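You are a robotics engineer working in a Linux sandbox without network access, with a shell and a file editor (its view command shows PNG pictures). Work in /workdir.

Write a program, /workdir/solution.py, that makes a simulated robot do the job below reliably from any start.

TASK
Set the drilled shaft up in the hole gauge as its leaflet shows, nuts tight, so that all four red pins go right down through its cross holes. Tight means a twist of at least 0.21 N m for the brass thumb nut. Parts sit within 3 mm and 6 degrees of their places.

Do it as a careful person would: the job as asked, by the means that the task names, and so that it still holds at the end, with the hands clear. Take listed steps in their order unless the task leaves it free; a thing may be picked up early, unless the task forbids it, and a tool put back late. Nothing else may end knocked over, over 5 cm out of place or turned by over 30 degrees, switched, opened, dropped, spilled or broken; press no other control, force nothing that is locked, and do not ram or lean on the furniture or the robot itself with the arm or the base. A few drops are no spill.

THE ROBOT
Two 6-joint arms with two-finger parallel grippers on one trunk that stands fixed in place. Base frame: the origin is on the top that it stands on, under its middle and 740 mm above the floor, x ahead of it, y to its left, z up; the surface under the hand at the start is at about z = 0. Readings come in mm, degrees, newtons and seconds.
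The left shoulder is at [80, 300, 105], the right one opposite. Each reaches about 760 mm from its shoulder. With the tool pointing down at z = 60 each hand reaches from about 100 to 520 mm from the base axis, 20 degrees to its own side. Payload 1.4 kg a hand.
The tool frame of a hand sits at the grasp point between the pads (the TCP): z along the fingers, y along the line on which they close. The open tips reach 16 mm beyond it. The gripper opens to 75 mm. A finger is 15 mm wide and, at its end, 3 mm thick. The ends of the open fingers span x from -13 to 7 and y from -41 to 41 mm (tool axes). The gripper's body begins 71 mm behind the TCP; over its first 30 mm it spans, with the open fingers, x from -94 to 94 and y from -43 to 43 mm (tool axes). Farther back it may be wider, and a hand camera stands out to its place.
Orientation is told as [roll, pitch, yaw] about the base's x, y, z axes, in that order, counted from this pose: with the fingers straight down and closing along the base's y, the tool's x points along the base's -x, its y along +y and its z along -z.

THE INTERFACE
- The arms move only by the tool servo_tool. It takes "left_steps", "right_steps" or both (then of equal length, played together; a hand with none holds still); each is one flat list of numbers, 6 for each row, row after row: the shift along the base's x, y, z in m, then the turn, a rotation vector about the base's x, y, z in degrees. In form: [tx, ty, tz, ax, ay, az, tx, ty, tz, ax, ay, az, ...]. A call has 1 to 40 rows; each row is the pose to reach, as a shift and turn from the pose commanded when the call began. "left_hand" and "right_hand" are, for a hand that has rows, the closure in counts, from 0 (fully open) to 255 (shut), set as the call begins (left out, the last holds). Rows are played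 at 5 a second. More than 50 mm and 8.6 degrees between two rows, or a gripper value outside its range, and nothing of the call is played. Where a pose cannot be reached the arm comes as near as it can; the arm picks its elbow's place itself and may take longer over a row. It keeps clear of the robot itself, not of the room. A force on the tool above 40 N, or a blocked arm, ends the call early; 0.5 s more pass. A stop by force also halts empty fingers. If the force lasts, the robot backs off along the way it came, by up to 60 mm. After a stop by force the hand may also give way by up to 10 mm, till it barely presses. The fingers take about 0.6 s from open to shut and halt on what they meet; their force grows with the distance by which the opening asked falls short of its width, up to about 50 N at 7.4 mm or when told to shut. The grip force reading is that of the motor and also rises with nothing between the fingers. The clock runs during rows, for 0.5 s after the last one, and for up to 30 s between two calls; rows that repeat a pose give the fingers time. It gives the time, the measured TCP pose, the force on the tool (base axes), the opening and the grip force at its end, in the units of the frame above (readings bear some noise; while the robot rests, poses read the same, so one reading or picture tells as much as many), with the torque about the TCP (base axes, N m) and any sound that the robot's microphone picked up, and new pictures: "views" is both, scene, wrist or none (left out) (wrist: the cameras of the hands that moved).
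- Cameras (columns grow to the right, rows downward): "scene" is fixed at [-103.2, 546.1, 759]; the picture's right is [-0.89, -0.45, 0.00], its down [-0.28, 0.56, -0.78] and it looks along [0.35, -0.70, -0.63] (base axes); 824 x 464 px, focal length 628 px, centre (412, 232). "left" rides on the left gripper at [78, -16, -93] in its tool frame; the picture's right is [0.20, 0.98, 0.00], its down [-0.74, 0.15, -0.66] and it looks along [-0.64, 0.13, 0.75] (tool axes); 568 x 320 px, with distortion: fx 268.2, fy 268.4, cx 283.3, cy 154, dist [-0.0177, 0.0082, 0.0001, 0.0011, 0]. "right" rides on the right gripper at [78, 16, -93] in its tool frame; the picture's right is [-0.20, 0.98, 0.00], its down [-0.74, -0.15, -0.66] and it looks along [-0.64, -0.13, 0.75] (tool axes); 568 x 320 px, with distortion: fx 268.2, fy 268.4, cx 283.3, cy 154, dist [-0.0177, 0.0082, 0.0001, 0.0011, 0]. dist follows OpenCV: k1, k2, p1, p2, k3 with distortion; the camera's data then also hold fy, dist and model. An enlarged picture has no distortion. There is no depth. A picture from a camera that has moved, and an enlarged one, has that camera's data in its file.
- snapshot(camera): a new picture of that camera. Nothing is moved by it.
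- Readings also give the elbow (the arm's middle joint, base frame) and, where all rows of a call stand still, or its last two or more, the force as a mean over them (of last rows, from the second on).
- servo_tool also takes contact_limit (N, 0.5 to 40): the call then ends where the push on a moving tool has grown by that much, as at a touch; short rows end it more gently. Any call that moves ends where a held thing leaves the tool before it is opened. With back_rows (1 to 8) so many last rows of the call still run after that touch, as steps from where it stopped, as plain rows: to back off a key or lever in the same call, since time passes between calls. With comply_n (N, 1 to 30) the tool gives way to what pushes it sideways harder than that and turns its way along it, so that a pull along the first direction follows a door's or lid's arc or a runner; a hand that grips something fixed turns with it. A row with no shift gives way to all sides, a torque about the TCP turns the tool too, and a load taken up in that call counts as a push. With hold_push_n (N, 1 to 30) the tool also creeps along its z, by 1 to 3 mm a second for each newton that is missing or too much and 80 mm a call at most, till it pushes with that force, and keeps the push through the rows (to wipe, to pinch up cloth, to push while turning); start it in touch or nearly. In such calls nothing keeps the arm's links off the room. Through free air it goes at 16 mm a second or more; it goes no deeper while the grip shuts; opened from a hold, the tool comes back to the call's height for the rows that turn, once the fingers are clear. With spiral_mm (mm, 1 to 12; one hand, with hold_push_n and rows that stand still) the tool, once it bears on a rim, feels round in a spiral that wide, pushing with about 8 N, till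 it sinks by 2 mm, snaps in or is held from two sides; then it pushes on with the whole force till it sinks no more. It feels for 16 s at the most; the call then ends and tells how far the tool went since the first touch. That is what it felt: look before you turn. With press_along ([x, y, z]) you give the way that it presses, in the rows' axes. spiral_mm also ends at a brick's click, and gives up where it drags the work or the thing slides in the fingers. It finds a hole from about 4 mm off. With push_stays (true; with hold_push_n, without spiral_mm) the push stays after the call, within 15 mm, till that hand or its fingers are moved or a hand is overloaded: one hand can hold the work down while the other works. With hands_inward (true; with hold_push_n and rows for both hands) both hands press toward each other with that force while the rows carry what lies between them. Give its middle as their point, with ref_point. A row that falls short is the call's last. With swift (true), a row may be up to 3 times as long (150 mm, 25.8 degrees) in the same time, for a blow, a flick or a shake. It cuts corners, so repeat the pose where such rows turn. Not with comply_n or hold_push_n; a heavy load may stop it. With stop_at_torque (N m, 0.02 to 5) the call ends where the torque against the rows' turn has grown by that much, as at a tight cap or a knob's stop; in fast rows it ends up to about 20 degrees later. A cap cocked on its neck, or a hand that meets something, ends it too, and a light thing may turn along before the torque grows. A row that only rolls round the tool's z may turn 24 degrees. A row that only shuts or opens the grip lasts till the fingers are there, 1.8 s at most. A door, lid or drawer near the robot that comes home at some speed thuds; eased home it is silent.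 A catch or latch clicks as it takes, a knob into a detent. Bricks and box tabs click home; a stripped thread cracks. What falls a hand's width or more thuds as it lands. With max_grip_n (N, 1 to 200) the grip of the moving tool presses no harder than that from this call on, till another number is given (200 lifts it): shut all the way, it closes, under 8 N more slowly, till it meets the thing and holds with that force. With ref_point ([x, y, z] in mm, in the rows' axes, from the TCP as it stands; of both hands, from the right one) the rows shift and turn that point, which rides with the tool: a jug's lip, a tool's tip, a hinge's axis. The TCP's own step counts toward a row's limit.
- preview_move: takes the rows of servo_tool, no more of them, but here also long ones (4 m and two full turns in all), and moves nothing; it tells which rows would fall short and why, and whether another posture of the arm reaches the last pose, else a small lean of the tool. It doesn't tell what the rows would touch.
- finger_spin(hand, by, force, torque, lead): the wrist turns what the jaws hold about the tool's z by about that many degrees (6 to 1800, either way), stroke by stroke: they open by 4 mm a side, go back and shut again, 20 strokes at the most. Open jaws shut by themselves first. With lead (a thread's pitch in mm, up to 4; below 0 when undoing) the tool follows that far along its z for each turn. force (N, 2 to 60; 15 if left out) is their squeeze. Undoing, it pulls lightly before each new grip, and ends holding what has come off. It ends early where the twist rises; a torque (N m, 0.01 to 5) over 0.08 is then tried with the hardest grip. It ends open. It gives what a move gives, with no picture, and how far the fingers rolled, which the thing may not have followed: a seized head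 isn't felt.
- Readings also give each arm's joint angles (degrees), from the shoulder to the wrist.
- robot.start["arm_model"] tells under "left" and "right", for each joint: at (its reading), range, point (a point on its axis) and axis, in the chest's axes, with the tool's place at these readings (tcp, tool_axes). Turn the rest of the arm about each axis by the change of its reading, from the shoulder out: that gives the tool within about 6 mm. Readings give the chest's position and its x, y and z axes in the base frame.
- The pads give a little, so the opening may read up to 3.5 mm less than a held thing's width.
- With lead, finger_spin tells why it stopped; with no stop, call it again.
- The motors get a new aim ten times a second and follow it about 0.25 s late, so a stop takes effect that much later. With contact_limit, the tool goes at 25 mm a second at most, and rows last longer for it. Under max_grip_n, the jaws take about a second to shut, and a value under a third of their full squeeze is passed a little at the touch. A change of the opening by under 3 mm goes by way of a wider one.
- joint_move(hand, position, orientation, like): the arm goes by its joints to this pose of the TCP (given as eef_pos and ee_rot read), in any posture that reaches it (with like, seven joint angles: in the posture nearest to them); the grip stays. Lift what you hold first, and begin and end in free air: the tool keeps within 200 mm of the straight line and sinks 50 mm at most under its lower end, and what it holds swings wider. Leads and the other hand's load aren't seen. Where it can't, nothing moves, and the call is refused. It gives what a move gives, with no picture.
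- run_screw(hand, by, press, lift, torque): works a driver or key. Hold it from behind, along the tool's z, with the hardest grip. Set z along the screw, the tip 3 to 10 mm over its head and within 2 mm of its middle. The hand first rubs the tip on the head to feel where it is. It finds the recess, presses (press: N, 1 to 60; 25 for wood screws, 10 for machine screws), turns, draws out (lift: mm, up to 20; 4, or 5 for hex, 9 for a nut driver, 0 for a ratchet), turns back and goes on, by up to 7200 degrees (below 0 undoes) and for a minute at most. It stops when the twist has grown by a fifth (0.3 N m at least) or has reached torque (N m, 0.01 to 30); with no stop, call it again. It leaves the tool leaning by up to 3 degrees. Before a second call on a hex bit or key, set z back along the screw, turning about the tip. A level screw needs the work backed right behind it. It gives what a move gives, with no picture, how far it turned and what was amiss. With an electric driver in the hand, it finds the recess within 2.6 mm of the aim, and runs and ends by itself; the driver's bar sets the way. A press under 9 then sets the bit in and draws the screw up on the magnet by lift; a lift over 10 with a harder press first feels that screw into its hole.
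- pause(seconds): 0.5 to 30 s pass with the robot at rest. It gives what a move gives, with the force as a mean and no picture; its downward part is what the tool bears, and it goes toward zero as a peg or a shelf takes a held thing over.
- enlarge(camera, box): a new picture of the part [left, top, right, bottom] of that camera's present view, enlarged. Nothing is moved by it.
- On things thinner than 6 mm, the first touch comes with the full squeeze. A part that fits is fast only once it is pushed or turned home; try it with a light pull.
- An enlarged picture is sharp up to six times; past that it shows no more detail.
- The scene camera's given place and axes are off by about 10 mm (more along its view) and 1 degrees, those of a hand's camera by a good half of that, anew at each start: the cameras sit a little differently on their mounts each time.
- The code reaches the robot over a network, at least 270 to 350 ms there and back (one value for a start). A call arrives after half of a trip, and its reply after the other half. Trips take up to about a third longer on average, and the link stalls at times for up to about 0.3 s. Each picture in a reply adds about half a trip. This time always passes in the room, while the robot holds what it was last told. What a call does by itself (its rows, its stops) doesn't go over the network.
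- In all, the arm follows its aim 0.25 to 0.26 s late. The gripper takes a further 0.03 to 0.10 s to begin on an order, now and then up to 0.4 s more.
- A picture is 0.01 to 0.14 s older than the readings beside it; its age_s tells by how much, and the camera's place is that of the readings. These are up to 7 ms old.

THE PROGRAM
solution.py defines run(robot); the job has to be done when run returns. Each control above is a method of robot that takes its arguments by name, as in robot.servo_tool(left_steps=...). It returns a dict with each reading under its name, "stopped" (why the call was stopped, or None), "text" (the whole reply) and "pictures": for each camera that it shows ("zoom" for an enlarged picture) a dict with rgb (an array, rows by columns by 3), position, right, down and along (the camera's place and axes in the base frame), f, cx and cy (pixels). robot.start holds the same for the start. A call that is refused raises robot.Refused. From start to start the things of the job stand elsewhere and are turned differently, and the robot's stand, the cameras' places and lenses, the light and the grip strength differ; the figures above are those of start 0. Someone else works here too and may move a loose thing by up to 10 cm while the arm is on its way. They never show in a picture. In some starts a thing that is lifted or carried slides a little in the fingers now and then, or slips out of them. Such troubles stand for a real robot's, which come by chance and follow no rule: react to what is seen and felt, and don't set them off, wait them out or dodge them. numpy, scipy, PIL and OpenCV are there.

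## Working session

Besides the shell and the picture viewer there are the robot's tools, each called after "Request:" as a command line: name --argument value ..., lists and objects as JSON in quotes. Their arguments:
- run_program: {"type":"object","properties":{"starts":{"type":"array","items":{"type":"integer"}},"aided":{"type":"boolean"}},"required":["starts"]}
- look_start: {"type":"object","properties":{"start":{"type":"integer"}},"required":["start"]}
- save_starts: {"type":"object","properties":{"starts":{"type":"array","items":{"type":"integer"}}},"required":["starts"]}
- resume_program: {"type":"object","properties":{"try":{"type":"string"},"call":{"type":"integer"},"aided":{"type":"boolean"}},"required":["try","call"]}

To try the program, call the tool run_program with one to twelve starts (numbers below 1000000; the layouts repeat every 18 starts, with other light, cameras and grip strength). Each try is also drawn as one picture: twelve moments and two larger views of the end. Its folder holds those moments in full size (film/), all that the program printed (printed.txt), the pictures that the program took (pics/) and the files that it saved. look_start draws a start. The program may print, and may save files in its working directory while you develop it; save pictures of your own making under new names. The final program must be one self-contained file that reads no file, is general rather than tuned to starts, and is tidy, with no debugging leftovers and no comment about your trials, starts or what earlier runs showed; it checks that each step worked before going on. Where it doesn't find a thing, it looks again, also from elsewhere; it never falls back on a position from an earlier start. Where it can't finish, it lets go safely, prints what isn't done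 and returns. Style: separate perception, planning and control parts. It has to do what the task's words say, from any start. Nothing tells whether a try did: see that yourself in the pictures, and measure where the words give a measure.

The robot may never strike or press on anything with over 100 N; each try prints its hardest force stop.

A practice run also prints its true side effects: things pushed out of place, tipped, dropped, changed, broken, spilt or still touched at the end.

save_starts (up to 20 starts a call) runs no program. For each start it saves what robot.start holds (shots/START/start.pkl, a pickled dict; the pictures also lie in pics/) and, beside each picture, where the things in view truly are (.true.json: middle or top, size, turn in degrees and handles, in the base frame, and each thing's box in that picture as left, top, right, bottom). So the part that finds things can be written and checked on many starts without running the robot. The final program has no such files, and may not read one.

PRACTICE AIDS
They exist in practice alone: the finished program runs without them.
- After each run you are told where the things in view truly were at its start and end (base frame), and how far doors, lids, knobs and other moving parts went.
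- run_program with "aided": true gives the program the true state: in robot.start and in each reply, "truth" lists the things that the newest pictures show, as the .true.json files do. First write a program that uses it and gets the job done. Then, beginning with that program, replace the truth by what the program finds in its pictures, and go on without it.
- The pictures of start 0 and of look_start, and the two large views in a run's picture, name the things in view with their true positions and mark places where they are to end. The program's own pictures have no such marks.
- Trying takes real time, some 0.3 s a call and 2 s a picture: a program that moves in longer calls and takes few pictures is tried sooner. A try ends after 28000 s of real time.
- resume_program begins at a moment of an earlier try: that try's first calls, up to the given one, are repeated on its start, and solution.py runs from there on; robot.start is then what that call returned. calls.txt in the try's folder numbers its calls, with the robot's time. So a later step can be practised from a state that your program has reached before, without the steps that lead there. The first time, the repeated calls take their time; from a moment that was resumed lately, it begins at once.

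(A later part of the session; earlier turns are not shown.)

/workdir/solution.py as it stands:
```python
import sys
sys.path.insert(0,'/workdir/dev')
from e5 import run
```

```bash
cd /workdir; ls; ls dev dev/src; wc -l dev/src/*.py; cat dev/sol.sh; cat dev/build.py; ls runs | tail -20
```

```text
dev
pics
runs
shots
solution.py
start0
dev:
__pycache__
baseobs.pkl
build.py
dbg.py
e1.py
e2.py
e3.py
e4.py
e5.py
ed.py
exp.py
f.sh
final.py
finger.pkl
finger2.pkl
harness.py
kin.py
kin0.py
lg.sh
lib.py
mont.py
nuts.pkl
self.pkl
self3.pkl
self6.pkl
sol.sh
src
src_013
src_015
src_017
src_027
t_a.py
t_arm.py
t_arm2.py
t_base.py
t_col.py
t_det.py
t_finger.py
t_finger0.py
t_finger2.py
t_g.py
t_mc.py
t_p2.py
t_p3.py
t_p4.py
t_parts.py
t_plan.py
t_q.py
t_r.py
t_r2.py
t_r3.py
t_self.py
t_self2.py
t_self3.py
t_self4.py
t_self5.py
t_self6.py
t_self7.py
t_show.py
truth.py
vw.py

dev/src:
00_head.py
10_geometry.py
20_shape.py
25_hand.py
30_parts.py
40_bench.py
50_routes.py
55_plan.py
60_control.py
70_job.py
    21 dev/src/00_head.py
   166 dev/src/10_geometry.py
   330 dev/src/20_shape.py
   155 dev/src/25_hand.py
   187 dev/src/30_parts.py
   453 dev/src/40_bench.py
   208 dev/src/50_routes.py
   269 dev/src/55_plan.py
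   165 dev/src/60_control.py
   521 dev/src/70_job.py
  2475 total
#!/bin/bash
cd /workdir/dev; python3 build.py
if [ -z "$1" ]; then L="from harness import run"; else L="import harness; run=harness.resume('/workdir/runs/$1/state_$2.pkl')"; fi
printf "import sys\nsys.path.insert(0,'/workdir/dev')\n$L\n" > /workdir/solution.py
cd /workdir; python3 -c "import solution"
import glob,sys,re
src=''.join(open(f).read() for f in sorted(glob.glob('/workdir/dev/src/*.py'))).rstrip()+'\n'
open('/workdir/dev/lib.py','w').write(src)
final=''.join(l for l in src.splitlines(True) if '#DEV' not in l)
open('/workdir/dev/final.py','w').write(final)
compile(final,'final.py','exec');compile(src,'lib.py','exec')
assert 'trace(' not in final and 'TRACE' not in final and ' log(' not in final
026_start37
027_start43
027_start44
027_start47
027_start48
027_start50
027_start52
027_start53
027_start55
028_start100
028_start101
029_start100
029_start101
030_start52
030_start56
030_start57
030_start58
030_start59
030_start60
031_start59
```

```bash
cd /workdir/dev; cat src/70_job.py; cat harness.py
```

```text
# ======================================================================================
# Control: the job
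# ======================================================================================

NUT_TORQUE = (0.40, 0.32)   # N m, as read with the wrist's friction of up to 0.1 in it: wanted, and least
GAUGE_AREA = ((100, -650), (430, 250))
THREAD_PITCH = 1.25
SHOVE_FORCE = 18            # N, at which a push gives up
ON_STUD = 10.5          # a nut lower than this above its seat has slipped over the stud's end
HOME = (1.6, 2.6)       # how far beside and above its seat a part may seem and count as seated


class Job:
    """Finds the gauge and its parts, and fills the seats step by step."""

    def __init__(self, robot):
        self.arms = {side: Arm(robot, side) for side in SIDE}
        self.models = {}        # of the arms that have been calibrated
        self.active = None      # the arm that is not parked
        self.move = None        # the carry that was begun last
        self.errand = None      # the tool pose at which the active hand is at work
        self.bench = None

    # ---- Getting about

    def obstacles(self):
        if self.bench is None:
            return Obstacles(ROBOT_BOXES + [UNKNOWN_LAYER])
        return obstacles_of(self.bench, None, [UNKNOWN_LAYER] * self.bench.incomplete)

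    def travel(self, arm, joints, **options):
        """Takes an arm to a posture over all that is known, with the other arm out of the way."""
        if self.active is not arm:
            self.turn_to(arm, None)
        carried = hand_spheres(round(max(arm.opening, options.get("opening", 0))))
        if arm.load is not None:
            carried = np.vstack([carried, self.bench.held.kind.spheres_at(arm.load)])
        legs = route(arm.model, arm.aim, joints, self.obstacles(), carried)
        if legs is None:
            raise Trouble("the %s arm finds no free way" % arm.side)
        arm.follow(legs, 40 if arm.load is None else 25, **options)

    def park(self):
        if self.active:
            self.travel(self.active, PARK)
            self.active = None

    def turn_to(self, arm, errand):
        """Makes an arm the active one, at work at a tool pose."""
        if self.active not in (None, arm):
            self.errand = None
            self.park()
        self.active, self.errand = arm, errand

    def nearest_arm(self, point):
        return min((self.arms[side] for side in self.models),
                   key=lambda arm: norm(point - arm.model.foot) - 80 * (arm is self.active))

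    def look_from(self, arm, joints):
        """The view from a posture; None if the arm does not get there."""
        try:
            self.travel(arm, joints, opening=OPEN, look=True)
        except Trouble as trouble:
            print("Giving up a viewpoint:", trouble)
            trace('TROUBLE view', str(trouble))  #DEV
            return None
        return arm.view()

    def look_at(self, arm, points, distance, shunned=()):
        """A view of some points and its line of sight; None for what the arm has no way to get."""
        joints, sight = best_viewpoint(arm.model, points, distance, self.obstacles(), arm.aim, shunned)
        return None if joints is None else self.look_from(arm, joints), sight

    # ---- Getting to know the arms and the bench

    def prepare(self):
        for arm in self.arms.values():
            arm.follow([straight(arm.model, arm.tool, shifted(arm.tool, (-25, 0, 90)))])
            self.travel(arm, PARK, look=True)
            arm.cast = arm.cast * arm.view().pictures[0].colour_cast()
            self.active = None
        self.locate_gauge()
        for arm in self.arms.values():
            self.calibrate(arm)
        if not self.models:
            raise Deadlock("the hands' pictures of the gauge's base do not agree")

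    def locate_gauge(self):
        """Looks over the table for the base, and again at each patch of its colour."""
        for side, x, y in itertools.product(SIDE, (260, 330, 200), (-100, -350, 30, -500)):
            target, shunned = np.array([x, y, 0.0]), []
            for _ in range(3):
                view, sight = self.look_at(self.arms[side], [target], 320, shunned)
                fit = view and find_base(view, GAUGE_AREA)
                if fit:
                    self.bench = Bench(pose((*fit.pose[:2, 3], 0), rot_z(heading(fit.pose[:3, 0]) % 180 - 180)))
                    return
                patches = footprints(view, BASE.lies[0], GAUGE_AREA, 1) if view else []
                if not patches:
                    break
                target, shunned = patches[0][1][:3, 3], shunned + [sight]
        raise Deadlock("the gauge's base was not found")

    def calibrate(self, arm):
        """Fits an arm's model to views of the base from unlike postures; the first arm also fixes the base."""
        model, frame, views = arm.model, self.bench.frame, []

        def refit():
            fits = [(view, sight_base(view, frame)) for view in views]
            sightings = [(view.joints, inverse(view.camera) @ fit.pose) for view, fit in fits if fit]
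            return len(sightings), model.calibrate(frame, sightings, not self.models) if sightings else (frame, np.inf)

        for count in (4, 7, 8, 9):
            postures = varied_viewpoints(model, frame[:3, 3] + 15 * Z, self.obstacles(), arm.aim, count)
            views += filter(None, [self.look_from(arm, joints) for joints in postures])
            if not views:
                return
            model.find_mount(mean_picture([view.pictures[0] for view in views]))
            seen, (frame, error) = refit()
            trace('calibrated', model, frame, seen, error)  #DEV
            if seen >= 8 and error < 1.2:
                break
        if seen >= 5 and error < 2:
            self.bench = self.bench if self.models else Bench(frame)
            self.models[arm.side] = model

    def search(self, kind):
        """Looks about for what is missing, and longer if no part of the kind now needed is known."""
        bench = self.bench
        while bench.incomplete and len(bench.looks) < (22 if bench.spares(kind) else 45):
            if len(bench.looks) == 14:
                bench.upset.update(PARTS)
            points = next_look(bench, (self.active or self.arms["right"]).model.foot)
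            target = points.mean(0)
            shunned = [sight for point, sight in bench.looks if sight is not None and norm(point - target) < 70]
            view, sight = self.look_at(self.nearest_arm(target), points, 200 if shunned else 260, shunned)
            bench.looks.append((target, sight))
            if view:
                bench.review(view)
            trace('search', self.active.side, target, view, bench)  #DEV

    def find(self, seats):
        """Makes sure that a part for some like seats is known; gives False if one turns out to be in its seat."""
        kind = seats[0].kind
        for _ in range(3):
            self.search(kind)
            if self.bench.spares(kind):
                return True
            if any(self.inspect(seat) for seat in seats):
                return False
            self.bench.doubt(kind)
        raise Deadlock("no %s was found" % kind.name)

    # ---- Picking up and putting down

    def pick(self, move):
        """Takes hold of a thing and lifts it free; gives False if it is no longer where it was seen."""
        arm, thing, grip, bench = self.arms[move.side], move.thing, move.grip, self.bench
        thing.pose, thing.distance = move.take.pose, np.inf
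        self.turn_to(arm, thing.pose @ grip.tool)
        self.travel(arm, arm.reach(self.errand @ pose(-STAND_OFF * Z)), opening=move.take.opening, look=True)
        view = arm.view()
        view.zoom(thing.corners, 10)
        if not bench.confirm(view, thing):
            arm.model.setbacks.append(self.errand)
            bench.lose(thing, thing.middle)
            return False
        if norm(as_move(inverse(move.take.pose) @ thing.pose) / (9, 9, 9, 22, 22, 22)) > 1:
            return False
        arm.settle(thing.pose @ grip.tool @ pose(-24 * Z), 6)
        for _ in range(3):
            arm.glide(thing.pose @ grip.tool, 3, 1.6, 6, look=True)
            view = arm.view()
            view.zoom(thing.corners, 5)
            covariance = level_spread(thing.pose, 1.5, 1, 1, 2)
            fit = bench.measure(view, thing, thing.pose, covariance, (3, 1.5, 0.8, 0.5), scatter(thing.pose, covariance, 8))
            trace('at grip', thing.kind, view, fit, (inverse(arm.tool) @ fit.pose @ grip.tool)[:3, 3], thing.pose)  #DEV
            if fit.score < 0.5:
                bench.lose(thing, thing.middle, True)
                raise Trouble("the %s is not seen between the fingers" % thing.kind.name)
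            thing.pose = fit.pose
            miss = (inverse(arm.tool) @ thing.pose @ grip.tool)[:3, 3]
            if np.all(np.abs(miss) < (2, 2, 2.2)):
                break
        thing.hemmed_in = True
        if norm(miss) > 7:
            raise Trouble("the fingers do not get round the %s" % thing.kind.name)
        arm.grip(0)
        trace('gripped', arm.opening, grip.width)  #DEV
        if not -4 < arm.opening - grip.width < 2:
            raise Trouble("the fingers did not close on the %s" % thing.kind.name)
        height = lift_height(bench, thing) + 8
        bench.loose.remove(thing)
        bench.held, arm.load, self.move = thing, pose(miss * (1, 0, 1)) @ inverse(grip.tool), move
        arm.rise(height, look=True)
        self.sight_load(arm, arm.view())
        return True

    def shove(self, move):
        """Pushes a thing along with shut fingers, after which it has to be found anew."""
        arm, thing, bench = self.arms[move.side], move.thing, self.bench
        shift = (move.put.pose - move.take.pose)[:3, 3]
        self.turn_to(arm, thing.pose @ move.grip.tool)
        self.travel(arm, arm.reach(self.errand @ pose(-STAND_OFF * Z)), opening=0, look=True)
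        view = arm.view()
        view.zoom(thing.corners, 10)
        there = bench.confirm(view, thing) is not False
        tool = shifted(self.errand, (thing.pose @ move.grip.tool - self.errand)[:3, 3] * (1, 1, 0))
        bench.lose(thing, thing.middle + shift, True)
        if there:
            arm.settle(tool @ pose(-24 * Z), 6)
            arm.glide(tool, 3, 1.6, 6)
            arm.glide(shifted(tool, shift), 3, contact_limit=SHOVE_FORCE)
            arm.back_off()
        arm.model.setbacks.append(self.errand)
        self.errand = None

    def sight_load(self, arm, view):
        load = self.bench.sight_load(view, arm.tool, arm.load)
        if load is None:
            raise Trouble("the %s is not seen in the hand" % self.bench.held.kind.name)
        arm.load, self.bench.held.pose = load, arm.tool @ load

    def let_go(self, arm, opening):
        """Opens the fingers without strain on what they hold, and draws the hand back."""
        arm.glide(arm.tool, 2, 1.2, 5)
        thing = Thing(self.bench.held.kind, arm.tool @ arm.load)
        self.bench.loose.append(thing)
        self.bench.held = arm.load = None
        arm.grip(opening)
        arm.back_off(look=True)
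        self.errand = None
        return thing

    def set_down(self, arm, hold):
        self.travel(arm, arm.reach(shifted(hold.pose, 18 * Z) @ inverse(arm.load)), look=True)
        view = arm.view()
        load = self.bench.sight_load(view, arm.tool, arm.load)
        arm.load = arm.load if load is None else load
        tool = hold.pose @ inverse(arm.load)
        arm.settle(shifted(tool, 8 * Z))
        arm.glide(shifted(tool, -3 * Z), 1.5)
        thing = self.let_go(arm, hold.opening)
        thing.level -= thing.corners[:, 2].min()
        if not self.bench.confirm(arm.view(), thing):
            self.bench.lose(thing, thing.middle, True)

    # ---- Fitting parts into the gauge

    def sight_gauge(self, view, frame):
        frame = self.bench.sight_gauge(view, frame)
        if frame is None:
            raise Trouble("the gauge is not seen clearly")
        return frame

    def insert(self, arm, seat, hold):
        """Lines the held part up over its seat and lowers it, by what the pictures show of both."""
        frame = self.bench.frame
        goal = inverse(frame) @ hold.pose
        short = goal[2, 3] - seat.pose[2, 3]
        seat = seat._replace(pose=shifted(goal, -short * Z))
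        floor = ON_STUD - 2 if seat.kind is NUT else short

        def tool_at(height):
            return frame @ shifted(seat.pose, height * Z) @ inverse(arm.load)

        def sight():
            nonlocal frame
            view = arm.view()
            self.sight_load(arm, view)
            frame = self.sight_gauge(view, frame)
            trace('sight', seat, carry(inverse(frame) @ self.bench.held.pose, seat.feelers) - carry(goal, seat.feelers) + short * Z, inverse(frame) @ arm.model.tool(arm.aim) @ arm.load, arm)  #DEV
            return misfit(seat, inverse(frame) @ self.bench.held.pose)

        def line_up():
            for allowed in (0.7, 0.85, 1, 1.2, 1.5, 2, 3):
                arm.settle(tool_at(seat.entry + HOVER), look=True)
                aside, height = sight()
                if aside < allowed:
                    return height
            raise Trouble("the %s cannot be lined up" % seat.name)

        def lower(height):
            stirs = 0
            while True:
                aimed = max(height - 10, floor - 3.5)
                arm.glide(tool_at(aimed), 1.5, look=True)
                height = sight()[1]
                stalled = height > aimed + 4.5
                if (height < floor + 1.5 and aimed < floor - 1) or (stalled and stirs == 2):
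                    return height
                if stalled:
                    stirs += 1
                    arm.stir(tool_at(height - 2.5), 2 + 1.5 * stirs)

        self.travel(arm, arm.reach(tool_at(seat.entry + HOVER + 8)), look=True)
        sight()
        for allowed in (3 if seat.kind is SHAFT else 5, 5, 6, 6):
            height = lower(line_up())
            if height < np.clip(seat.entry - 3, floor + 3, floor + allowed):
                return self.let_go(arm, hold.opening)
            if abs(height - seat.entry) < 3.5:
                # The part bears on the seat's mouth, so the pictures misjudge its distance by what it seems off that.
                line = carry(inverse(frame), arm.model.camera(arm.joints)[:3, 3]) - seat.pose[:3, 3]
                seat = seat._replace(pose=shifted(seat.pose, (height - seat.entry) * line / line[2]))
            arm.glide(tool_at(seat.entry + HOVER + 2), 3, look=True)
            sight()
        raise Trouble("the %s does not go into its seat" % seat.name)

    def inspect(self, seat, thing=None, view=None):
        """Finds out what stands in a seat, where a thing was left, and notes it; gives whether anything does."""
        bench, shunned = self.bench, []
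        target = carry(bench.frame @ seat.pose, seat.kind.middle)
        bench.loose = [other for other in bench.loose if other is not thing]
< truncated lines 317-346 >
...rame, seat)
            if place is None:
                raise Trouble("the %s is not seen on its stud" % seat.name)
            nut.pose = bench.frame @ place
            return misfit(seat, place)[1]

        self.turn_to(arm, nut_tool(frame, seat, first, 0))
        self.travel(arm, arm.reach(nut_tool(frame, seat, first, 40)), opening=NUT_OPENING, look=True)
        height = sight()
        arm.settle(nut_tool(frame, seat, first, height + 18))
        window = 1 + 900 // (first - last)
        while len(heights) <= window or heights[-1] < heights[-1 - window] - 1:
            for _ in range(3):
                arm.glide(nut_tool(frame, seat, first, height), 3, 1.8, 5, look=True)
                height = sight()
                miss = (inverse(arm.tool) @ nut_tool(frame, seat, first, height))[:3, 3]
                trace('miss', miss)  #DEV
                if np.all(np.abs(miss) < (2, 2, 1.5)):
                    break
            heights.append(height)
            arm.grip(0)
            if abs(arm.opening - NUT.grips[0].width) > 4:
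                raise Trouble("the fingers did not close on the %s" % seat.name)
            yaw, twist = self.stroke(arm, lambda yaw: nut_tool(frame, seat, yaw, height - 1 + THREAD_PITCH * (yaw - first) / 360),
                                     first, last, wanted)
            arm.glide(arm.tool, 2, 0.0, 0)
            arm.grip(NUT_OPENING)
            if twist >= wanted and height < 3:
                arm.back_off(look=True)
                if sight() < HOME[1]:
                    self.errand = None
                    bench.loose.remove(nut)
                    return bench.mark(seat, True)
            if twist:
                wanted = max(wanted - 0.03, NUT_TORQUE[1])
            yaws = np.linspace(yaw, first, 2 + int((first - yaw) / 16))[1:]
            arm.play([arm.reach(nut_tool(frame, seat, angle, height + 1.5)) for angle in yaws], swift=True)
        raise Trouble("the %s does not go down its stud" % seat.name)

    def stroke(self, arm, tool_at, first, last, wanted):
        """Turns a gripped nut from one yaw toward another; gives the yaw reached and the twist that it bore."""
        def present_yaw():
            return first - (heading(tool_at(first)[:3, 0]) - heading(arm.tool[:3, 0]) + 60) % 360 + 60

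        def log(tag):  #DEV
            trace(tag, round(present_yaw(), 1), (inverse(tool_at(present_yaw())) @ arm.tool)[:3, 3], arm.aim - arm.joints, arm.reply[arm.side + '_moment'], arm.reply[arm.side + '_ft_force'], arm.opening)  #DEV
        try:
            arm.play([arm.reach(tool_at(yaw)) for yaw in np.arange(first, last, -6)[1:]], stop_at_torque=0.2)
            log('turned')  #DEV
            return present_yaw(), 0
        except Stopped:
            log('resisted')  #DEV
            twists = [0, 0, 0]
        for yaw in np.arange(present_yaw(), last, -3)[1:24]:
            arm.play([arm.reach(tool_at(yaw))] * 2)
            log('twist')  #DEV
            twists = sorted(twists + [arm.reply[arm.side + "_moment"][2]])[-3:]
            if np.mean(twists) >= wanted:
                break
        return present_yaw(), np.mean(twists)

    # ---- The steps, and what is done when one goes wrong

    def advance(self, seats):
        """Does the next thing toward filling one of some like seats."""
        bench, kind = self.bench, seats[0].kind
        for seat in seats if kind is NUT else ():
            nut = occupant(bench, seat)
            if nut and misfit(seat, bench.in_gauge(nut))[1] < ON_STUD:
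                return self.tighten(seat, nut)
        if not self.find(seats):
            return
        trace('plan', self)  #DEV
        move = plan_move(self.models, bench, seats)
        trace('move', seats[0], move)  #DEV
        if move is None:
            for thing in bench.spares(kind):
                bench.lose(thing, thing.middle, True)
            raise Trouble("no hand can bring in the %s" % kind.name)
        if not move.grip.width:
            return self.shove(move)
        if not self.pick(move):
            self.errand = None
            return
        arm, self.errand = self.arms[move.side], move.put.pose @ move.grip.tool
        if move.seat is None:
            return self.set_down(arm, move.put)
        thing = self.insert(arm, move.seat, move.put)
        if not self.inspect(move.seat, thing, arm.view()):
            bench.lose(thing, thing.middle, True)

    def recover(self):
        """Frees the hand after a step has gone wrong, and notes what has become of its load."""
        arm, bench, thing = self.active, self.bench, self.bench.held
        if self.errand is None:
            return
        gripped = thing is not None and arm.opening > self.move.grip.width - 5
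        if gripped or thing is None:
            arm.model.setbacks.append(self.errand)
        if gripped:
            arm.rise(max(0, BAR_LEVEL + 35 - carry(arm.tool @ arm.load, thing.kind.shape.corners)[:, 2].min()))
            hold = plan_put_aside(arm.model, bench, Grip(inverse(arm.load), self.move.grip.width, 0), self.move.take.pose[:3, :3])
            if hold:
                self.errand = hold.pose @ inverse(arm.load)
                return self.set_down(arm, hold)
        if thing:
            thing.pose = arm.tool @ arm.load
            bench.held = arm.load = None
        self.errand = None
        arm.grip(min(arm.opening + 16, OPEN))
        try:
            arm.back_off()
        finally:
            if thing:
                self.trace_fall(thing)

    def trace_fall(self, thing):
        """Notes a part that has left the hand; one that fell by the gauge may be in its seat, or have hit the shaft."""
        bench, seat = self.bench, self.move.seat
        if not (seat and misfit(seat, bench.in_gauge(thing))[0] < 15 and self.inspect(seat)):
            bench.lose(thing, thing.middle, True)
        if thing.kind is BAR and norm(bench.in_gauge(thing)[:2, 3]) < 220:
            self.recheck(STEPS[1])

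    def recheck(self, seats):
        for seat in seats:
            if seat.name in self.bench.seated and not self.inspect(seat):
                self.bench.lose(Thing(seat.kind, pose()), carry(self.bench.frame, seat.pose[:3, 3]), True)

    def fill(self):
        """Works at the first step that has empty seats until none is left."""
        troubled, tries = False, Counter()
        while troubled or self.undone():
            empty = self.undone() or SEATS[-1:]
            seats = [seat for seat in empty if seat.kind is empty[0].kind]
            tries[seats[0].name] += 1
            if tries[seats[0].name] > 30:
                raise Deadlock("too many tries at the " + seats[0].name)
            try:
                self.recover() if troubled else self.advance(seats)
                troubled = False
            except Trouble as trouble:
                print("Trying again:", trouble)
                trace('TROUBLE', str(trouble))  #DEV
                troubled = True

    def assemble(self):
        self.fill()
        self.recheck(STEPS[-1])
        self.fill()

    def withdraw(self):
        """Puts down what is held and takes the hands clear."""
        for _ in range(3):
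            try:
                if self.bench:
                    self.recover()
                return self.park()
            except Trouble as trouble:
                print("While taking the hands clear:", trouble)

    def undone(self):
        return [seat for seat in SEATS if not (self.bench and seat.name in self.bench.seated)]


def run(robot):
    job = Job(robot)
    trace('job', job)  #DEV
    try:
        job.prepare()
        job.assemble()
    except (Trouble, Deadlock) as reason:
        print("Stopping:", reason)
    job.withdraw()
    undone = ", ".join(seat.name for seat in job.undone())
    print("Not done: " + undone if undone else "The shaft is set up, with all four pins down.")
"""dev harness: runs lib with tracing into log.txt and overlay jpgs"""
from dbg import *
import sys,lib,os,time,traceback,copy
class Log:
    def __init__(s,robot): s.f=open('log.txt','a');s.n=0;s.plays=[];s.job=None;s.robot=robot;s.clock=0;s.t0=time.time();os.makedirs('ov',exist_ok=True)
    def w(s,*a): print('%4.0f'%s.clock,*a,file=s.f,flush=True)
    def pic(s,tag,view,items):
        s.n+=1;back=inverse(view.camera);it=[(sh,back@T) for sh,T in items];cv=[(view.fingers,inverse(view.model.mount),0)]
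        ps=[view.pictures[0]]
        if len(view.pictures)>1 and items:
            c=carry(it[0][1],it[0][0].corners.mean(0));ps.append(min(view.pictures[:0:-1],key=lambda p:norm(p.project(c)-p.size/2)))
        ims=[draw(p,it,1,cv) for p in ps];h=max(i.shape[0] for i in ims)
        cv2.imwrite('ov/%03d.jpg'%s.n,np.hstack([np.pad(i,((0,h-i.shape[0]),(0,0),(0,0))) for i in ims])[...,::-1],[1,92]);return '#%d'%s.n
    def dump(s,tag,k,view,fit,guess):
        ps=[]
        for p in view.pictures[:1]+view.pictures[1:][-2:]:
            q=copy.copy(p);q.rgb=cv2.imencode('.jpg',p.rgb.astype(np.uint8),[1,97,cv2.IMWRITE_JPEG_SAMPLING_FACTOR,cv2.IMWRITE_JPEG_SAMPLING_FACTOR_444])[1];ps.append(q)
        b=s.job.bench
        with open('views.pkl','ab') as f: pickle.dump(dict(n=s.n,tag=tag,kind=getattr(k,'name','gauge'),pics=ps,model=view.model,joints=view.joints,opening=s.job.arms[view.model.side].opening,pose=fit.pose,score=fit.score,guess=guess,frame=b.frame,seated=list(b.seated),loose=[(t.kind.name,t.pose) for t in b.loose]),f)
    def __call__(s,tag,*a):
        r1=lambda x:np.round(np.asarray(x,float),1).tolist()
        if tag=='job': s.job=a[0]
        elif tag=='play':
            arm=a[0];s.clock=arm.reply['clock'];s.plays.append((s.clock,arm.side,a[1],sys._getframe(3).f_code.co_name,sys._getframe(4).f_code.co_name,arm.aim,arm.joints,arm.load is not None))
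            if arm.reply['stopped']: s.w('STOP',arm.side,arm.reply['stopped'],arm.opening,r1(arm.tool[:3,3]))
        elif tag=='spin':
            arm=a[0];s.clock=arm.reply['clock'];s.w('spin',a[1],'|',arm.reply['stopped'],'|',[l for l in arm.reply['text'].split('\n') if not l.startswith(('left_','right_','chest','clock'))],r1(arm.tool[:3,3]),arm.joints.round(),arm.opening)
        elif tag in('cand','confirm','at grip','load','check','gauge'):
            k,view,fit,x,guess=a;sh=k if tag=='gauge' else k.shape
            p=s.pic(tag,view,[(sh,fit.pose)]) if tag!='confirm' or len(view.pictures)>1 or fit.score<.6 else ''
            if p and tag!='gauge' or fit.score<.75 and tag=='gauge': s.dump(tag,k,view,fit,guess)
            s.w('   ',tag,getattr(k,'name',''),'s%.2f v%.2f'%(fit.score,fit.seen),r1(fit.pose[:3,3]) if tag in('cand','confirm') else '',r1(x) if tag!='cand' else round(x,2),p)
        elif tag=='sight':
            seat,m,cmd,arm=a;s.w('  sight',seat.name,r1(m),'cmd',r1(cmd[:3,3]-seat.pose[:3,3]),'F',arm.reply[arm.side+'_ft_force'],'w',arm.opening)
        elif tag=='search':
            side,t,view,b=a;s.w('search',side,r1(t),{k.name:b.missing(k) for k in LOOSE_KINDS if b.missing(k)},s.pic(tag,view,[(t.kind.shape,t.pose) for t in b.loose]) if view else None)
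        elif tag=='plan':
            try:
                j=copy.copy(s.job.__dict__);j['move']=None;j['arms']={h:{k:v for k,v in x.__dict__.items() if k not in('robot','reply')} for h,x in s.job.arms.items()};j['active']=s.job.active and s.job.active.side
                P=pickle.Pickler(open('state_%d.pkl'%s.calls,'wb'));K=(BASE,)+LOOSE_KINDS;P.persistent_id=lambda o:K.index(o) if isinstance(o,Kind) else None;P.dump(j)
            except Exception as e: s.w('nopickle',e)
        elif tag=='move':
            seat,m=a;seat=m and m.seat or seat
            tl=lambda h:angle_between((h.pose@m.grip.tool)[:3,2],-Z)*(1 if (h.pose@m.grip.tool)[2,0]>-.05 else -1)
            s.w('MOVE call',s.calls,'real %.0f'%(time.time()-s.t0),seat.name,m and '%s c%.0f from %s tilt %.0f>%.0f open %.0f>%.0f w%.0f %s'%(m.side,m.cost,m.thing.pose[:3,3].round(),tl(m.take),tl(m.put),m.take.opening,m.put.opening,m.grip.width,'short %.0f'%(m.put.pose[2,3]-seat.pose[2,3]) if m.seat else 'relay %s'%m.put.pose[:3,3].round()))
        elif tag=='calibrated': m,f,n,mis=a;s.w('calibrated',m.side,n,'%.2f'%mis,'frame',r1(f[:3,3]),'%.1f'%heading(f[:3,0]),'off',r1(m.offsets),'mount',r1(as_move(inverse(MOUNTS[m.side])@m.mount)))
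        elif tag=='route':
            if a[0]<-6 or a[1]>1: s.w('   route %.0f'%a[0],a[1])
        else: s.w(tag,*[r1(x) if isinstance(x,np.ndarray) else x for x in a])
class Calls:
    def __init__(s,robot,log): s._r=robot;s._l=log;log.calls=0
    def __getattr__(s,k):
        v=getattr(s._r,k)
        if k in('start','Refused'): return v
        def f(**kw): s._l.calls+=1;return v(**kw)
        return f
def load_state(f):
    U=pickle.Unpickler(open(f,'rb'));U.persistent_load=lambda i:((BASE,)+LOOSE_KINDS)[i];st=U.load()
    for h,m in st['models'].items(): m.bounds=ArmModel(h).bounds
    b=st['bench']
    if not hasattr(b,'outskirts'): n=Bench(b.frame);b.outskirts,b.cells,b.unseen,b.hints=n.outskirts,n.cells,n.unseen,[]
    return st
def arm_drops(log):
    f='/workdir/dev/drops.txt';todo=open(f).read().split() if os.path.exists(f) else [];follow=lib.Arm.follow;rng=np.random.default_rng()
    def dropping(arm,legs,pace=40,**o):
        name=arm.load is not None and log.job.bench.held.kind.name.replace(' ','_')
        if name not in todo: return follow(arm,legs,pace,**o)
        todo.remove(name);legs=[[arm.aim]+list(legs[0])]+list(legs[1:]);P=[j for leg in legs for j in arm.timed(leg,pace)]
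        n=max(1,int(len(P)*rng.uniform(*((.62,.92) if 'late' in todo else (.15,.9)))));arm.play(P[:n]);log.w('DROP',name,(arm.tool@arm.load)[:3,3].round())
        arm.play((P[n:]+P[-1:]*2)[:2],opening=arm.opening+10);arm.grip(0);raise Stopped('emulated slip')
    lib.Arm.follow=dropping
def run(robot,body=None):
    log=Log(robot);lib.TRACE.append(log);arm_drops(log)
    try: (body or lib.run)(Calls(robot,log))
    except Exception as e: log.w('EXC',traceback.format_exc()[-900:]);print('EXC',repr(e))
    pickle.dump(log.plays,open('plays.pkl','wb'))
    log.w('END real %.0f cpu %.0f'%(time.time()-log.t0,time.process_time()))
    if log.job and log.job.bench: print('seated',len(log.job.bench.seated),'clock',log.clock)
def restore(robot,f):
    class R:
        start=None
        def __getattr__(s,k): return getattr(robot,k)
    r=R();r.start=robot.pause(seconds=.5);st=load_state(f);job=Job.__new__(Job);arms={}
    for h,d in st['arms'].items():
        a=Arm.__new__(Arm);a.lead=np.zeros(3);a.astray=False;a.__dict__.update(d);a.robot=robot;a._take(r.start);arms[h]=a
    job.__dict__.update(st);job.arms=arms;job.active=arms.get(st['active']);trace('job',job);return job
def resume(f,then=None):
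    def body(robot):
        job=restore(robot,f);robot._l.calls+=int(f.split('_')[-1][:-4])
        if then: return then(job)
        job.assemble();job.withdraw();print("undone",len(job.undone()))
    return lambda robot: run(robot,body)
```

```bash
cd /workdir/dev; sed -n 310,350p src/70_job.py; cat src/55_plan.py
```

```text
        raise Trouble("the %s does not go into its seat" % seat.name)

    def inspect(self, seat, thing=None, view=None):
        """Finds out what stands in a seat, where a thing was left, and notes it; gives whether anything does."""
        bench, shunned = self.bench, []
        target = carry(bench.frame @ seat.pose, seat.kind.middle)
        bench.loose = [other for other in bench.loose if other is not thing]
        bench.mark(seat, False)
        for _ in range(3):
            if view is None:
                view, sight = self.look_at(self.nearest_arm(target), [target], 190, shunned)
                shunned += [sight] if view else []
            frame = view and bench.sight_gauge(view, bench.frame, seat)
            place = None if frame is None else bench.sight_seat(view, frame, seat)
            if place is not None:
                if seat.kind is not NUT and np.all(np.less(misfit(seat, place), HOME)):
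                    bench.mark(seat, True)
                else:
                    bench.loose.append(Thing(seat.kind, bench.frame @ place))
                return True
            view = None
        return False

    def tighten(self, seat, nut):
        """Turns a nut that sits on its stud down, stroke by stroke, until it bears the wanted twist."""
        bench, frame = self.bench, self.bench.frame
        side, first, last = plan_strokes(self.models, bench, seat)
        trace('strokes', side, first, last)  #DEV
        if first - last < 40:
            raise Trouble("no hand can turn the %s" % seat.name)
        arm, heights, wanted = self.arms[side], [], NUT_TORQUE[0]

        def sight():
            nonlocal frame
            view = arm.view()
            frame = self.sight_gauge(view, frame)
            place = bench.sight_seat(view, frame, seat)
            if place is None:
                raise Trouble("the %s is not seen on its stud" % seat.name)
            nut.pose = bench.frame @ place
            return misfit(seat, place)[1]


# ======================================================================================
# Planning: which hand takes which part by which grip
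# ======================================================================================

STAND_OFF = 45.0        # the hand comes and goes along its fingers from this far
HOVER = 5.0             # gap under a part while it is lined up with its seat
LIFT = 12.0             # a part that stands free is taken straight up this far
RELAY_COST = 45.0
NUT_OPENING = 48.0

# A way to hold a part at one place: its awkwardness, the part's pose and how wide the fingers may open.
Hold = namedtuple("Hold", "cost pose opening")
# One carry of a thing; seat is None where it is only set down to be gripped anew, or pushed by a grip of no width.
Move = namedtuple("Move", "cost side thing grip take put seat")


def sight_cost(model, tool, target, obstacles):
    """A penalty for a flat or a barred line of sight from the hand's camera to a point."""
    eye = carry(tool, model.mount[:3, 3])
    line = np.linspace(eye, target + 30 * unit(eye - target), 12)
    return max(0, angle_between(target - eye, -Z) - 60) + 30 * (obstacles.clearance(np.c_[line, [5] * 12]) < 0)


def rate_hold(model, kind, place, grip, obstacles, rise, exact=False):
    """The Hold of a part at a place, from which it can go straight up by rise; None if there is none.

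    Unless the place must be met exactly, the fingers may at worst graze what lies next to it.
    """
    tool = place @ grip.tool
    if tool[2, 2] > -0.3 or abs(tool[2, 1]) > 0.72:
        return None
    postures = [model.joints(frame, MARGIN) for frame in (tool, shifted(tool, rise * Z))]
    if any(joints is None for joints in postures):
        return None
    way = [postures[0]] + [leaning(model, tool @ pose(-back * Z)) for back in (12, 26, STAND_OFF)]
    if any(joints is None for joints in way):
        return None
    strain = (0.25 * angle_between(tool[:3, 2], -Z) + 30 * abs(tool[2, 1]) + 0.1 * abs(postures[0][5])
              + 0.15 * abs(postures[0][4] - 90) + max(0, 15 - min(map(joint_margin, postures)))
              + max(0, postures[0][0] - INWARD)
              + sight_cost(model, tool, carry(place, kind.heart), obstacles) * (1 if exact else 0.4))
    for setback in model.setbacks:
        change = as_move(inverse(setback) @ tool)
        strain += 70 * max(0, 1 - norm(change / (40, 40, 40, 35, 35, 35)))
    holds, floor = [], min(0, carry(place, kind.shape.corners)[:, 2].min())
    for gap in (10, 6, 3.5) if grip.width else (0,):
        hand = hand_spheres(grip.width + 2 * gap)
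        if (carry(tool, hand[:, :3])[:, 2] - hand[:, 3]).min() < floor - 1:
            continue
        gaps = np.min([model.gaps(joints, hand, obstacles, -12) for joints in way], axis=0)
        room = gaps.min()
        if gaps[0] > 0 and room > (1 if exact else -6):
            cost = strain + 1.5 * (10 - gap) + 3 * max(0, 8 - room) + 15 * max(0, 1 - room) + 4 * max(0, 12 - gaps[0])
            holds.append(Hold(cost, place, grip.width + 2 * gap))
        if not -16 < room < 8:
            break
    return min(holds, key=lambda hold: hold.cost, default=None)


def holds_at(models, kind, place, obstacles, rise, keys=None, exact=False):
    """The best Hold at a place for each (side, grip) that has one."""
    best = {}
    for side, grip in itertools.product(models, kind.grips) if keys is None else keys:
        holds = [rate_hold(models[side], kind, place @ twin, grip, obstacles, rise, exact) for twin in kind.twins]
        if any(holds):
            best[side, grip] = min(filter(None, holds), key=lambda hold: hold.cost)
    return best


def seat_holds(models, frame, seat, obstacles):
    """The Holds in which a part can be brought into a seat."""
    keys, holds = list(itertools.product(models, seat.kind.grips)), {}
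    for change, penalty in [(pose(), 0)] + seat.kind.makeshifts:
        found = holds_at(models, seat.kind, frame @ seat.pose @ change, obstacles, seat.entry + HOVER - change[2, 3], keys, True)
        holds.update({key: hold._replace(cost=hold.cost + penalty) for key, hold in found.items()})
        keys = [key for key in keys if key not in holds]
    return holds


def occupant(bench, seat):
    """The loose part that stands in or on a seat without being home; or None."""
    return next((thing for thing in bench.spares(seat.kind) if misfit(seat, bench.in_gauge(thing))[0] < 8), None)


def lift_height(bench, thing):
    """How far a thing must go straight up to be free of what it stands in."""
    for seat in SEATS:
        if occupant(bench, seat) is thing:
            return max(seat.entry + HOVER - misfit(seat, bench.in_gauge(thing))[1], 6)
    return 36 if thing.kind is PIN and thing.pose[2, 2] > 0.9 else LIFT


def best_move(thing, takes, puts, seat):
    moves = [Move(takes[side, grip].cost + put.cost + grip.cost, side, thing, grip, takes[side, grip], put, seat)
             for (side, grip), put in puts.items() if (side, grip) in takes]
    return min(moves, key=lambda move: move.cost, default=None)


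def free_spots(bench, thing, feet):
    """Points of the table with room for a thing, well within reach of some arms' feet; the best first."""
    obstacles = obstacles_of(bench, thing)
    points = level_grid(*bench.area, 25, 5).reshape(-1, 3)
    radius = min(thing.kind.size, 40)
    costs = np.array([max(abs(norm((point - foot)[:2]) - 280) for foot in feet) + 0.1 * norm(point - thing.middle)
                      - 4 * obstacles.clearance(np.r_[point, radius + 15][None], -99) for point in points])
    spots = []
    for point in points[np.argsort(costs)]:
        if all(norm(point - spot) > 60 for spot in spots) and obstacles.clearance(np.r_[point, radius][None], -99) > 8:
            spots.append(point * (1, 1, 0))
    return spots


def table_poses(kind, spot):
    """The ways in which a part can be left on the table at a spot."""
    lies = {VEE: VEE.lies, PIN: PIN.lies[1:], NUT: NUT.lies[:2] + NUT.lies[3:]}
    if kind in lies:
        return [pose(spot) @ place for lie in lies[kind] for place in lie.poses]
    return [pose(spot + (5 * Z if kind is SHAFT else 0), rot_z(yaw)) for yaw in range(0, 180, 30)]


def has_room(obstacles, kind, place):
    return obstacles.clearance(kind.spheres_at(place), -99) > 8


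def plan_relay(models, bench, thing, takes, puts):
    """The first of the moves that bring a thing to its seat by one stop on the table, or else by two; or None."""
    def cost(start, end):
        move = best_move(thing, start, end, None)
        return move.cost + RELAY_COST if move else np.inf

    kind, obstacles, relays = thing.kind, obstacles_of(bench, thing), []
    first, last = (models[min(holds, key=lambda key: holds[key].cost)[0]].foot for holds in (takes, puts))
    choices = [free_spots(bench, thing, feet) for feet in ([first, last], [last], [first])]
    spots = list(dict.fromkeys(tuple(spot) for row in zip(*choices) for spot in row))
    for keys, most in ((list({**takes, **puts}), 12), (None, 6)):
        stops = []
        for tried, spot in enumerate(spots[:most]):
            if relays and tried >= 3:
                break
            stops += [holds_at(models, kind, place, obstacles, LIFT, keys) for place in table_poses(kind, np.array(spot))
                      if has_room(obstacles, kind, place)]
            onward = [cost(stop, puts) for stop in stops]
            if keys is None:
                onward = [min(cost(stop, other) + rest for other, rest in zip(stops, onward)) for stop in stops]
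            moves = [(best_move(thing, takes, stop, None), rest) for stop, rest in zip(stops, onward) if rest < np.inf]
            relays = [move._replace(cost=move.cost + rest) for move, rest in moves if move]
        if relays:
            return min(relays, key=lambda move: move.cost)
    return None


def push_starts(thing, way):
    """Points just behind a thing from which fingertips can push it one way; those in line with its heart first."""
    spheres, beside = thing.kind.spheres_at(thing.pose), np.cross(Z, way)
    starts = [sphere[:3] - (sphere[3] + 10) * way + (3 - sphere[3]) * Z + share * sphere[3] * beside
              for sphere in spheres if sphere[3] > 4 for share in (0, 0.6, -0.6)]
    clear = [start for start in starts if (np.linalg.norm((spheres[:, :3] - start)[:, :2], axis=1) - spheres[:, 3]).min() > 7]
    return sorted(clear, key=lambda start: abs((start - thing.heart) @ beside))


def touching(point):
    """Tool poses, upright and tilted, with the shut fingertips down at a point."""
    angles = [(0, 0, roll) for roll in range(0, 360, 30)]
    for azimuth, tilt, roll in angles + list(itertools.product(range(0, 360, 30), (20, 50), range(0, 360, 90))):
        rotation = rot_z(azimuth) @ rot_y(tilt) @ rot_z(roll) @ DOWN
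        tips = FINGER_TIP @ rotation.T
        yield pose(point - np.r_[tips[:, :2].mean(0), tips[:, 2].min() - 3 * abs(rotation[2, 1])], rotation)


def plan_push(models, thing, obstacles, shift):
    """The best Move that pushes a thing as near its heart as there is room for; or None."""
    hand, path = hand_spheres(0), np.linspace(0 * Z, shift, 12)
    for start in push_starts(thing, unit(shift)):
        if obstacles.clearance(np.c_[start + path + 3 * Z, [3] * len(path)]) < 1:
            continue
        moves = []
        for tool, (side, model) in itertools.product(touching(start), models.items()):
            grip = Grip(inverse(thing.pose) @ tool, 0, 0)
            take = rate_hold(model, thing.kind, thing.pose, grip, obstacles, LIFT, True)
            put = take and rate_hold(model, thing.kind, shifted(thing.pose, shift), grip, obstacles, LIFT, True)
            if put and all(obstacles.clearance(np.c_[carry(tool, hand[:, :3]) + step, hand[:, 3]]) > 0 for step in path):
                moves.append(Move(take.cost + put.cost, side, thing, grip, take, put, None))
        if moves:
            return min(moves, key=lambda move: move.cost)
    return None


def plan_shove(models, bench, thing):
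    """A push that takes a hemmed-in thing to where it is easier to grip; or None."""
    def awkwardness(shift):
        holds = holds_at(models, kind, shifted(thing.pose, shift), obstacles, LIFT)
        return min((hold.cost for hold in holds.values()), default=np.inf)

    def crowding(shift):
        return -obstacles.clearance(kind.spheres_at(shifted(thing.pose, shift)), -99)

    kind, obstacles, pushes = thing.kind, obstacles_of(bench, thing), []
    follows = 0.5 if kind.size > 50 else 1      # a long thing turns, and its middle goes half as far
    for yaw, length in itertools.product(range(0, 360, 15), (35, 70)):
        way = rot_z(yaw) @ X
        shift = follows * (length - 8) * way
        if max(crowding(shift), crowding(shift / 2)) < max(crowding(0 * Z), 0) + 3:
            pushes.append((awkwardness(shift) + 0.3 * length, length * way))
    present = awkwardness(0 * Z)
    pushes = sorted((push for push in pushes if push[0] < present), key=lambda push: push[0])
    return next(filter(None, (plan_push(models, thing, obstacles, shift) for _, shift in pushes)), None)


def plan_move(models, bench, seats):
    """The best next move toward filling one of some like seats; or None.

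    A part that lies on the gauge goes first, else the one that is hardest to bring in.
    """
    spares = bench.spares(seats[0].kind)
    astray = next((thing for thing in spares if np.all(np.abs(bench.in_gauge(thing)[:2, 3]) < (135, 55))), None)
    obstacles = obstacles_of(bench, astray)
    puts = [(seat, seat_holds(models, bench.frame, seat, obstacles)) for seat in seats
            if occupant(bench, seat) in (None, astray)]
    any_put = {}
    for key, hold in sorted((item for _, holds in puts for item in holds.items()), key=lambda item: -item[1].cost):
        any_put[key] = hold
    moves = []
    for thing in [astray] if astray else spares:
        takes = holds_at(models, thing.kind, thing.pose, obstacles_of(bench, thing), lift_height(bench, thing))
        options = list(filter(None, (best_move(thing, takes, holds, seat) for seat, holds in puts)))
        if takes and any_put and not any(move.cost < 110 for move in options):
            options += filter(None, [plan_relay(models, bench, thing, takes, any_put)])
        free = lift_height(bench, thing) == LIFT
        shove = plan_shove(models, bench, thing) if free and (thing.hemmed_in or not options) else None
        if shove or options:
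            moves.append(shove or min(options, key=lambda move: move.cost))
    return max(moves, key=lambda move: move.cost, default=None)


def plan_put_aside(model, bench, grip, rotation):
    """A Hold that leaves the held thing on the table, upright as at a rotation; or None."""
    kind, obstacles = bench.held.kind, obstacles_of(bench)
    tips = carry(grip.tool, hand_spheres(grip.width)[:, :3])
    lowest = (np.vstack([kind.shape.corners, tips]) @ rotation[2]).min()
    for spot in free_spots(bench, bench.held, [model.foot]):
        places = [pose(spot - lowest * Z, rot_z(yaw) @ rotation) for yaw in range(0, 360, 30)]
        holds = [rate_hold(model, kind, place, grip, obstacles, LIFT) for place in places if has_room(obstacles, kind, place)]
        if any(holds):
            return min(filter(None, holds), key=lambda hold: hold.cost)
    return None


def nut_tool(frame, seat, yaw, height):
    """The tool's pose that grips a nut from above on its stud."""
    return frame @ seat.pose @ pose(height * Z, rot_z(yaw)) @ NUT.grips[0].tool


def plan_strokes(models, bench, seat):
    """The side whose hand can roll farthest about a stud, and the yaws at which a stroke begins and ends."""
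    obstacles, hand = obstacles_of(bench, occupant(bench, seat)), hand_spheres(NUT_OPENING)
    best = (None, 0, 0)
    for side, model in models.items():
        last = None
        for yaw in range(-360, 360, 5):
            postures = [model.joints(nut_tool(bench.frame, seat, yaw, height), MARGIN + 1) for height in (-2, 12)]
            if any(joints is None for joints in postures) or model.room(postures[1], hand, obstacles) < 3:
                last = None
                continue
            last = yaw if last is None else last
            if yaw - last > best[1] - best[2]:
                best = (side, yaw, last)
    return best
```

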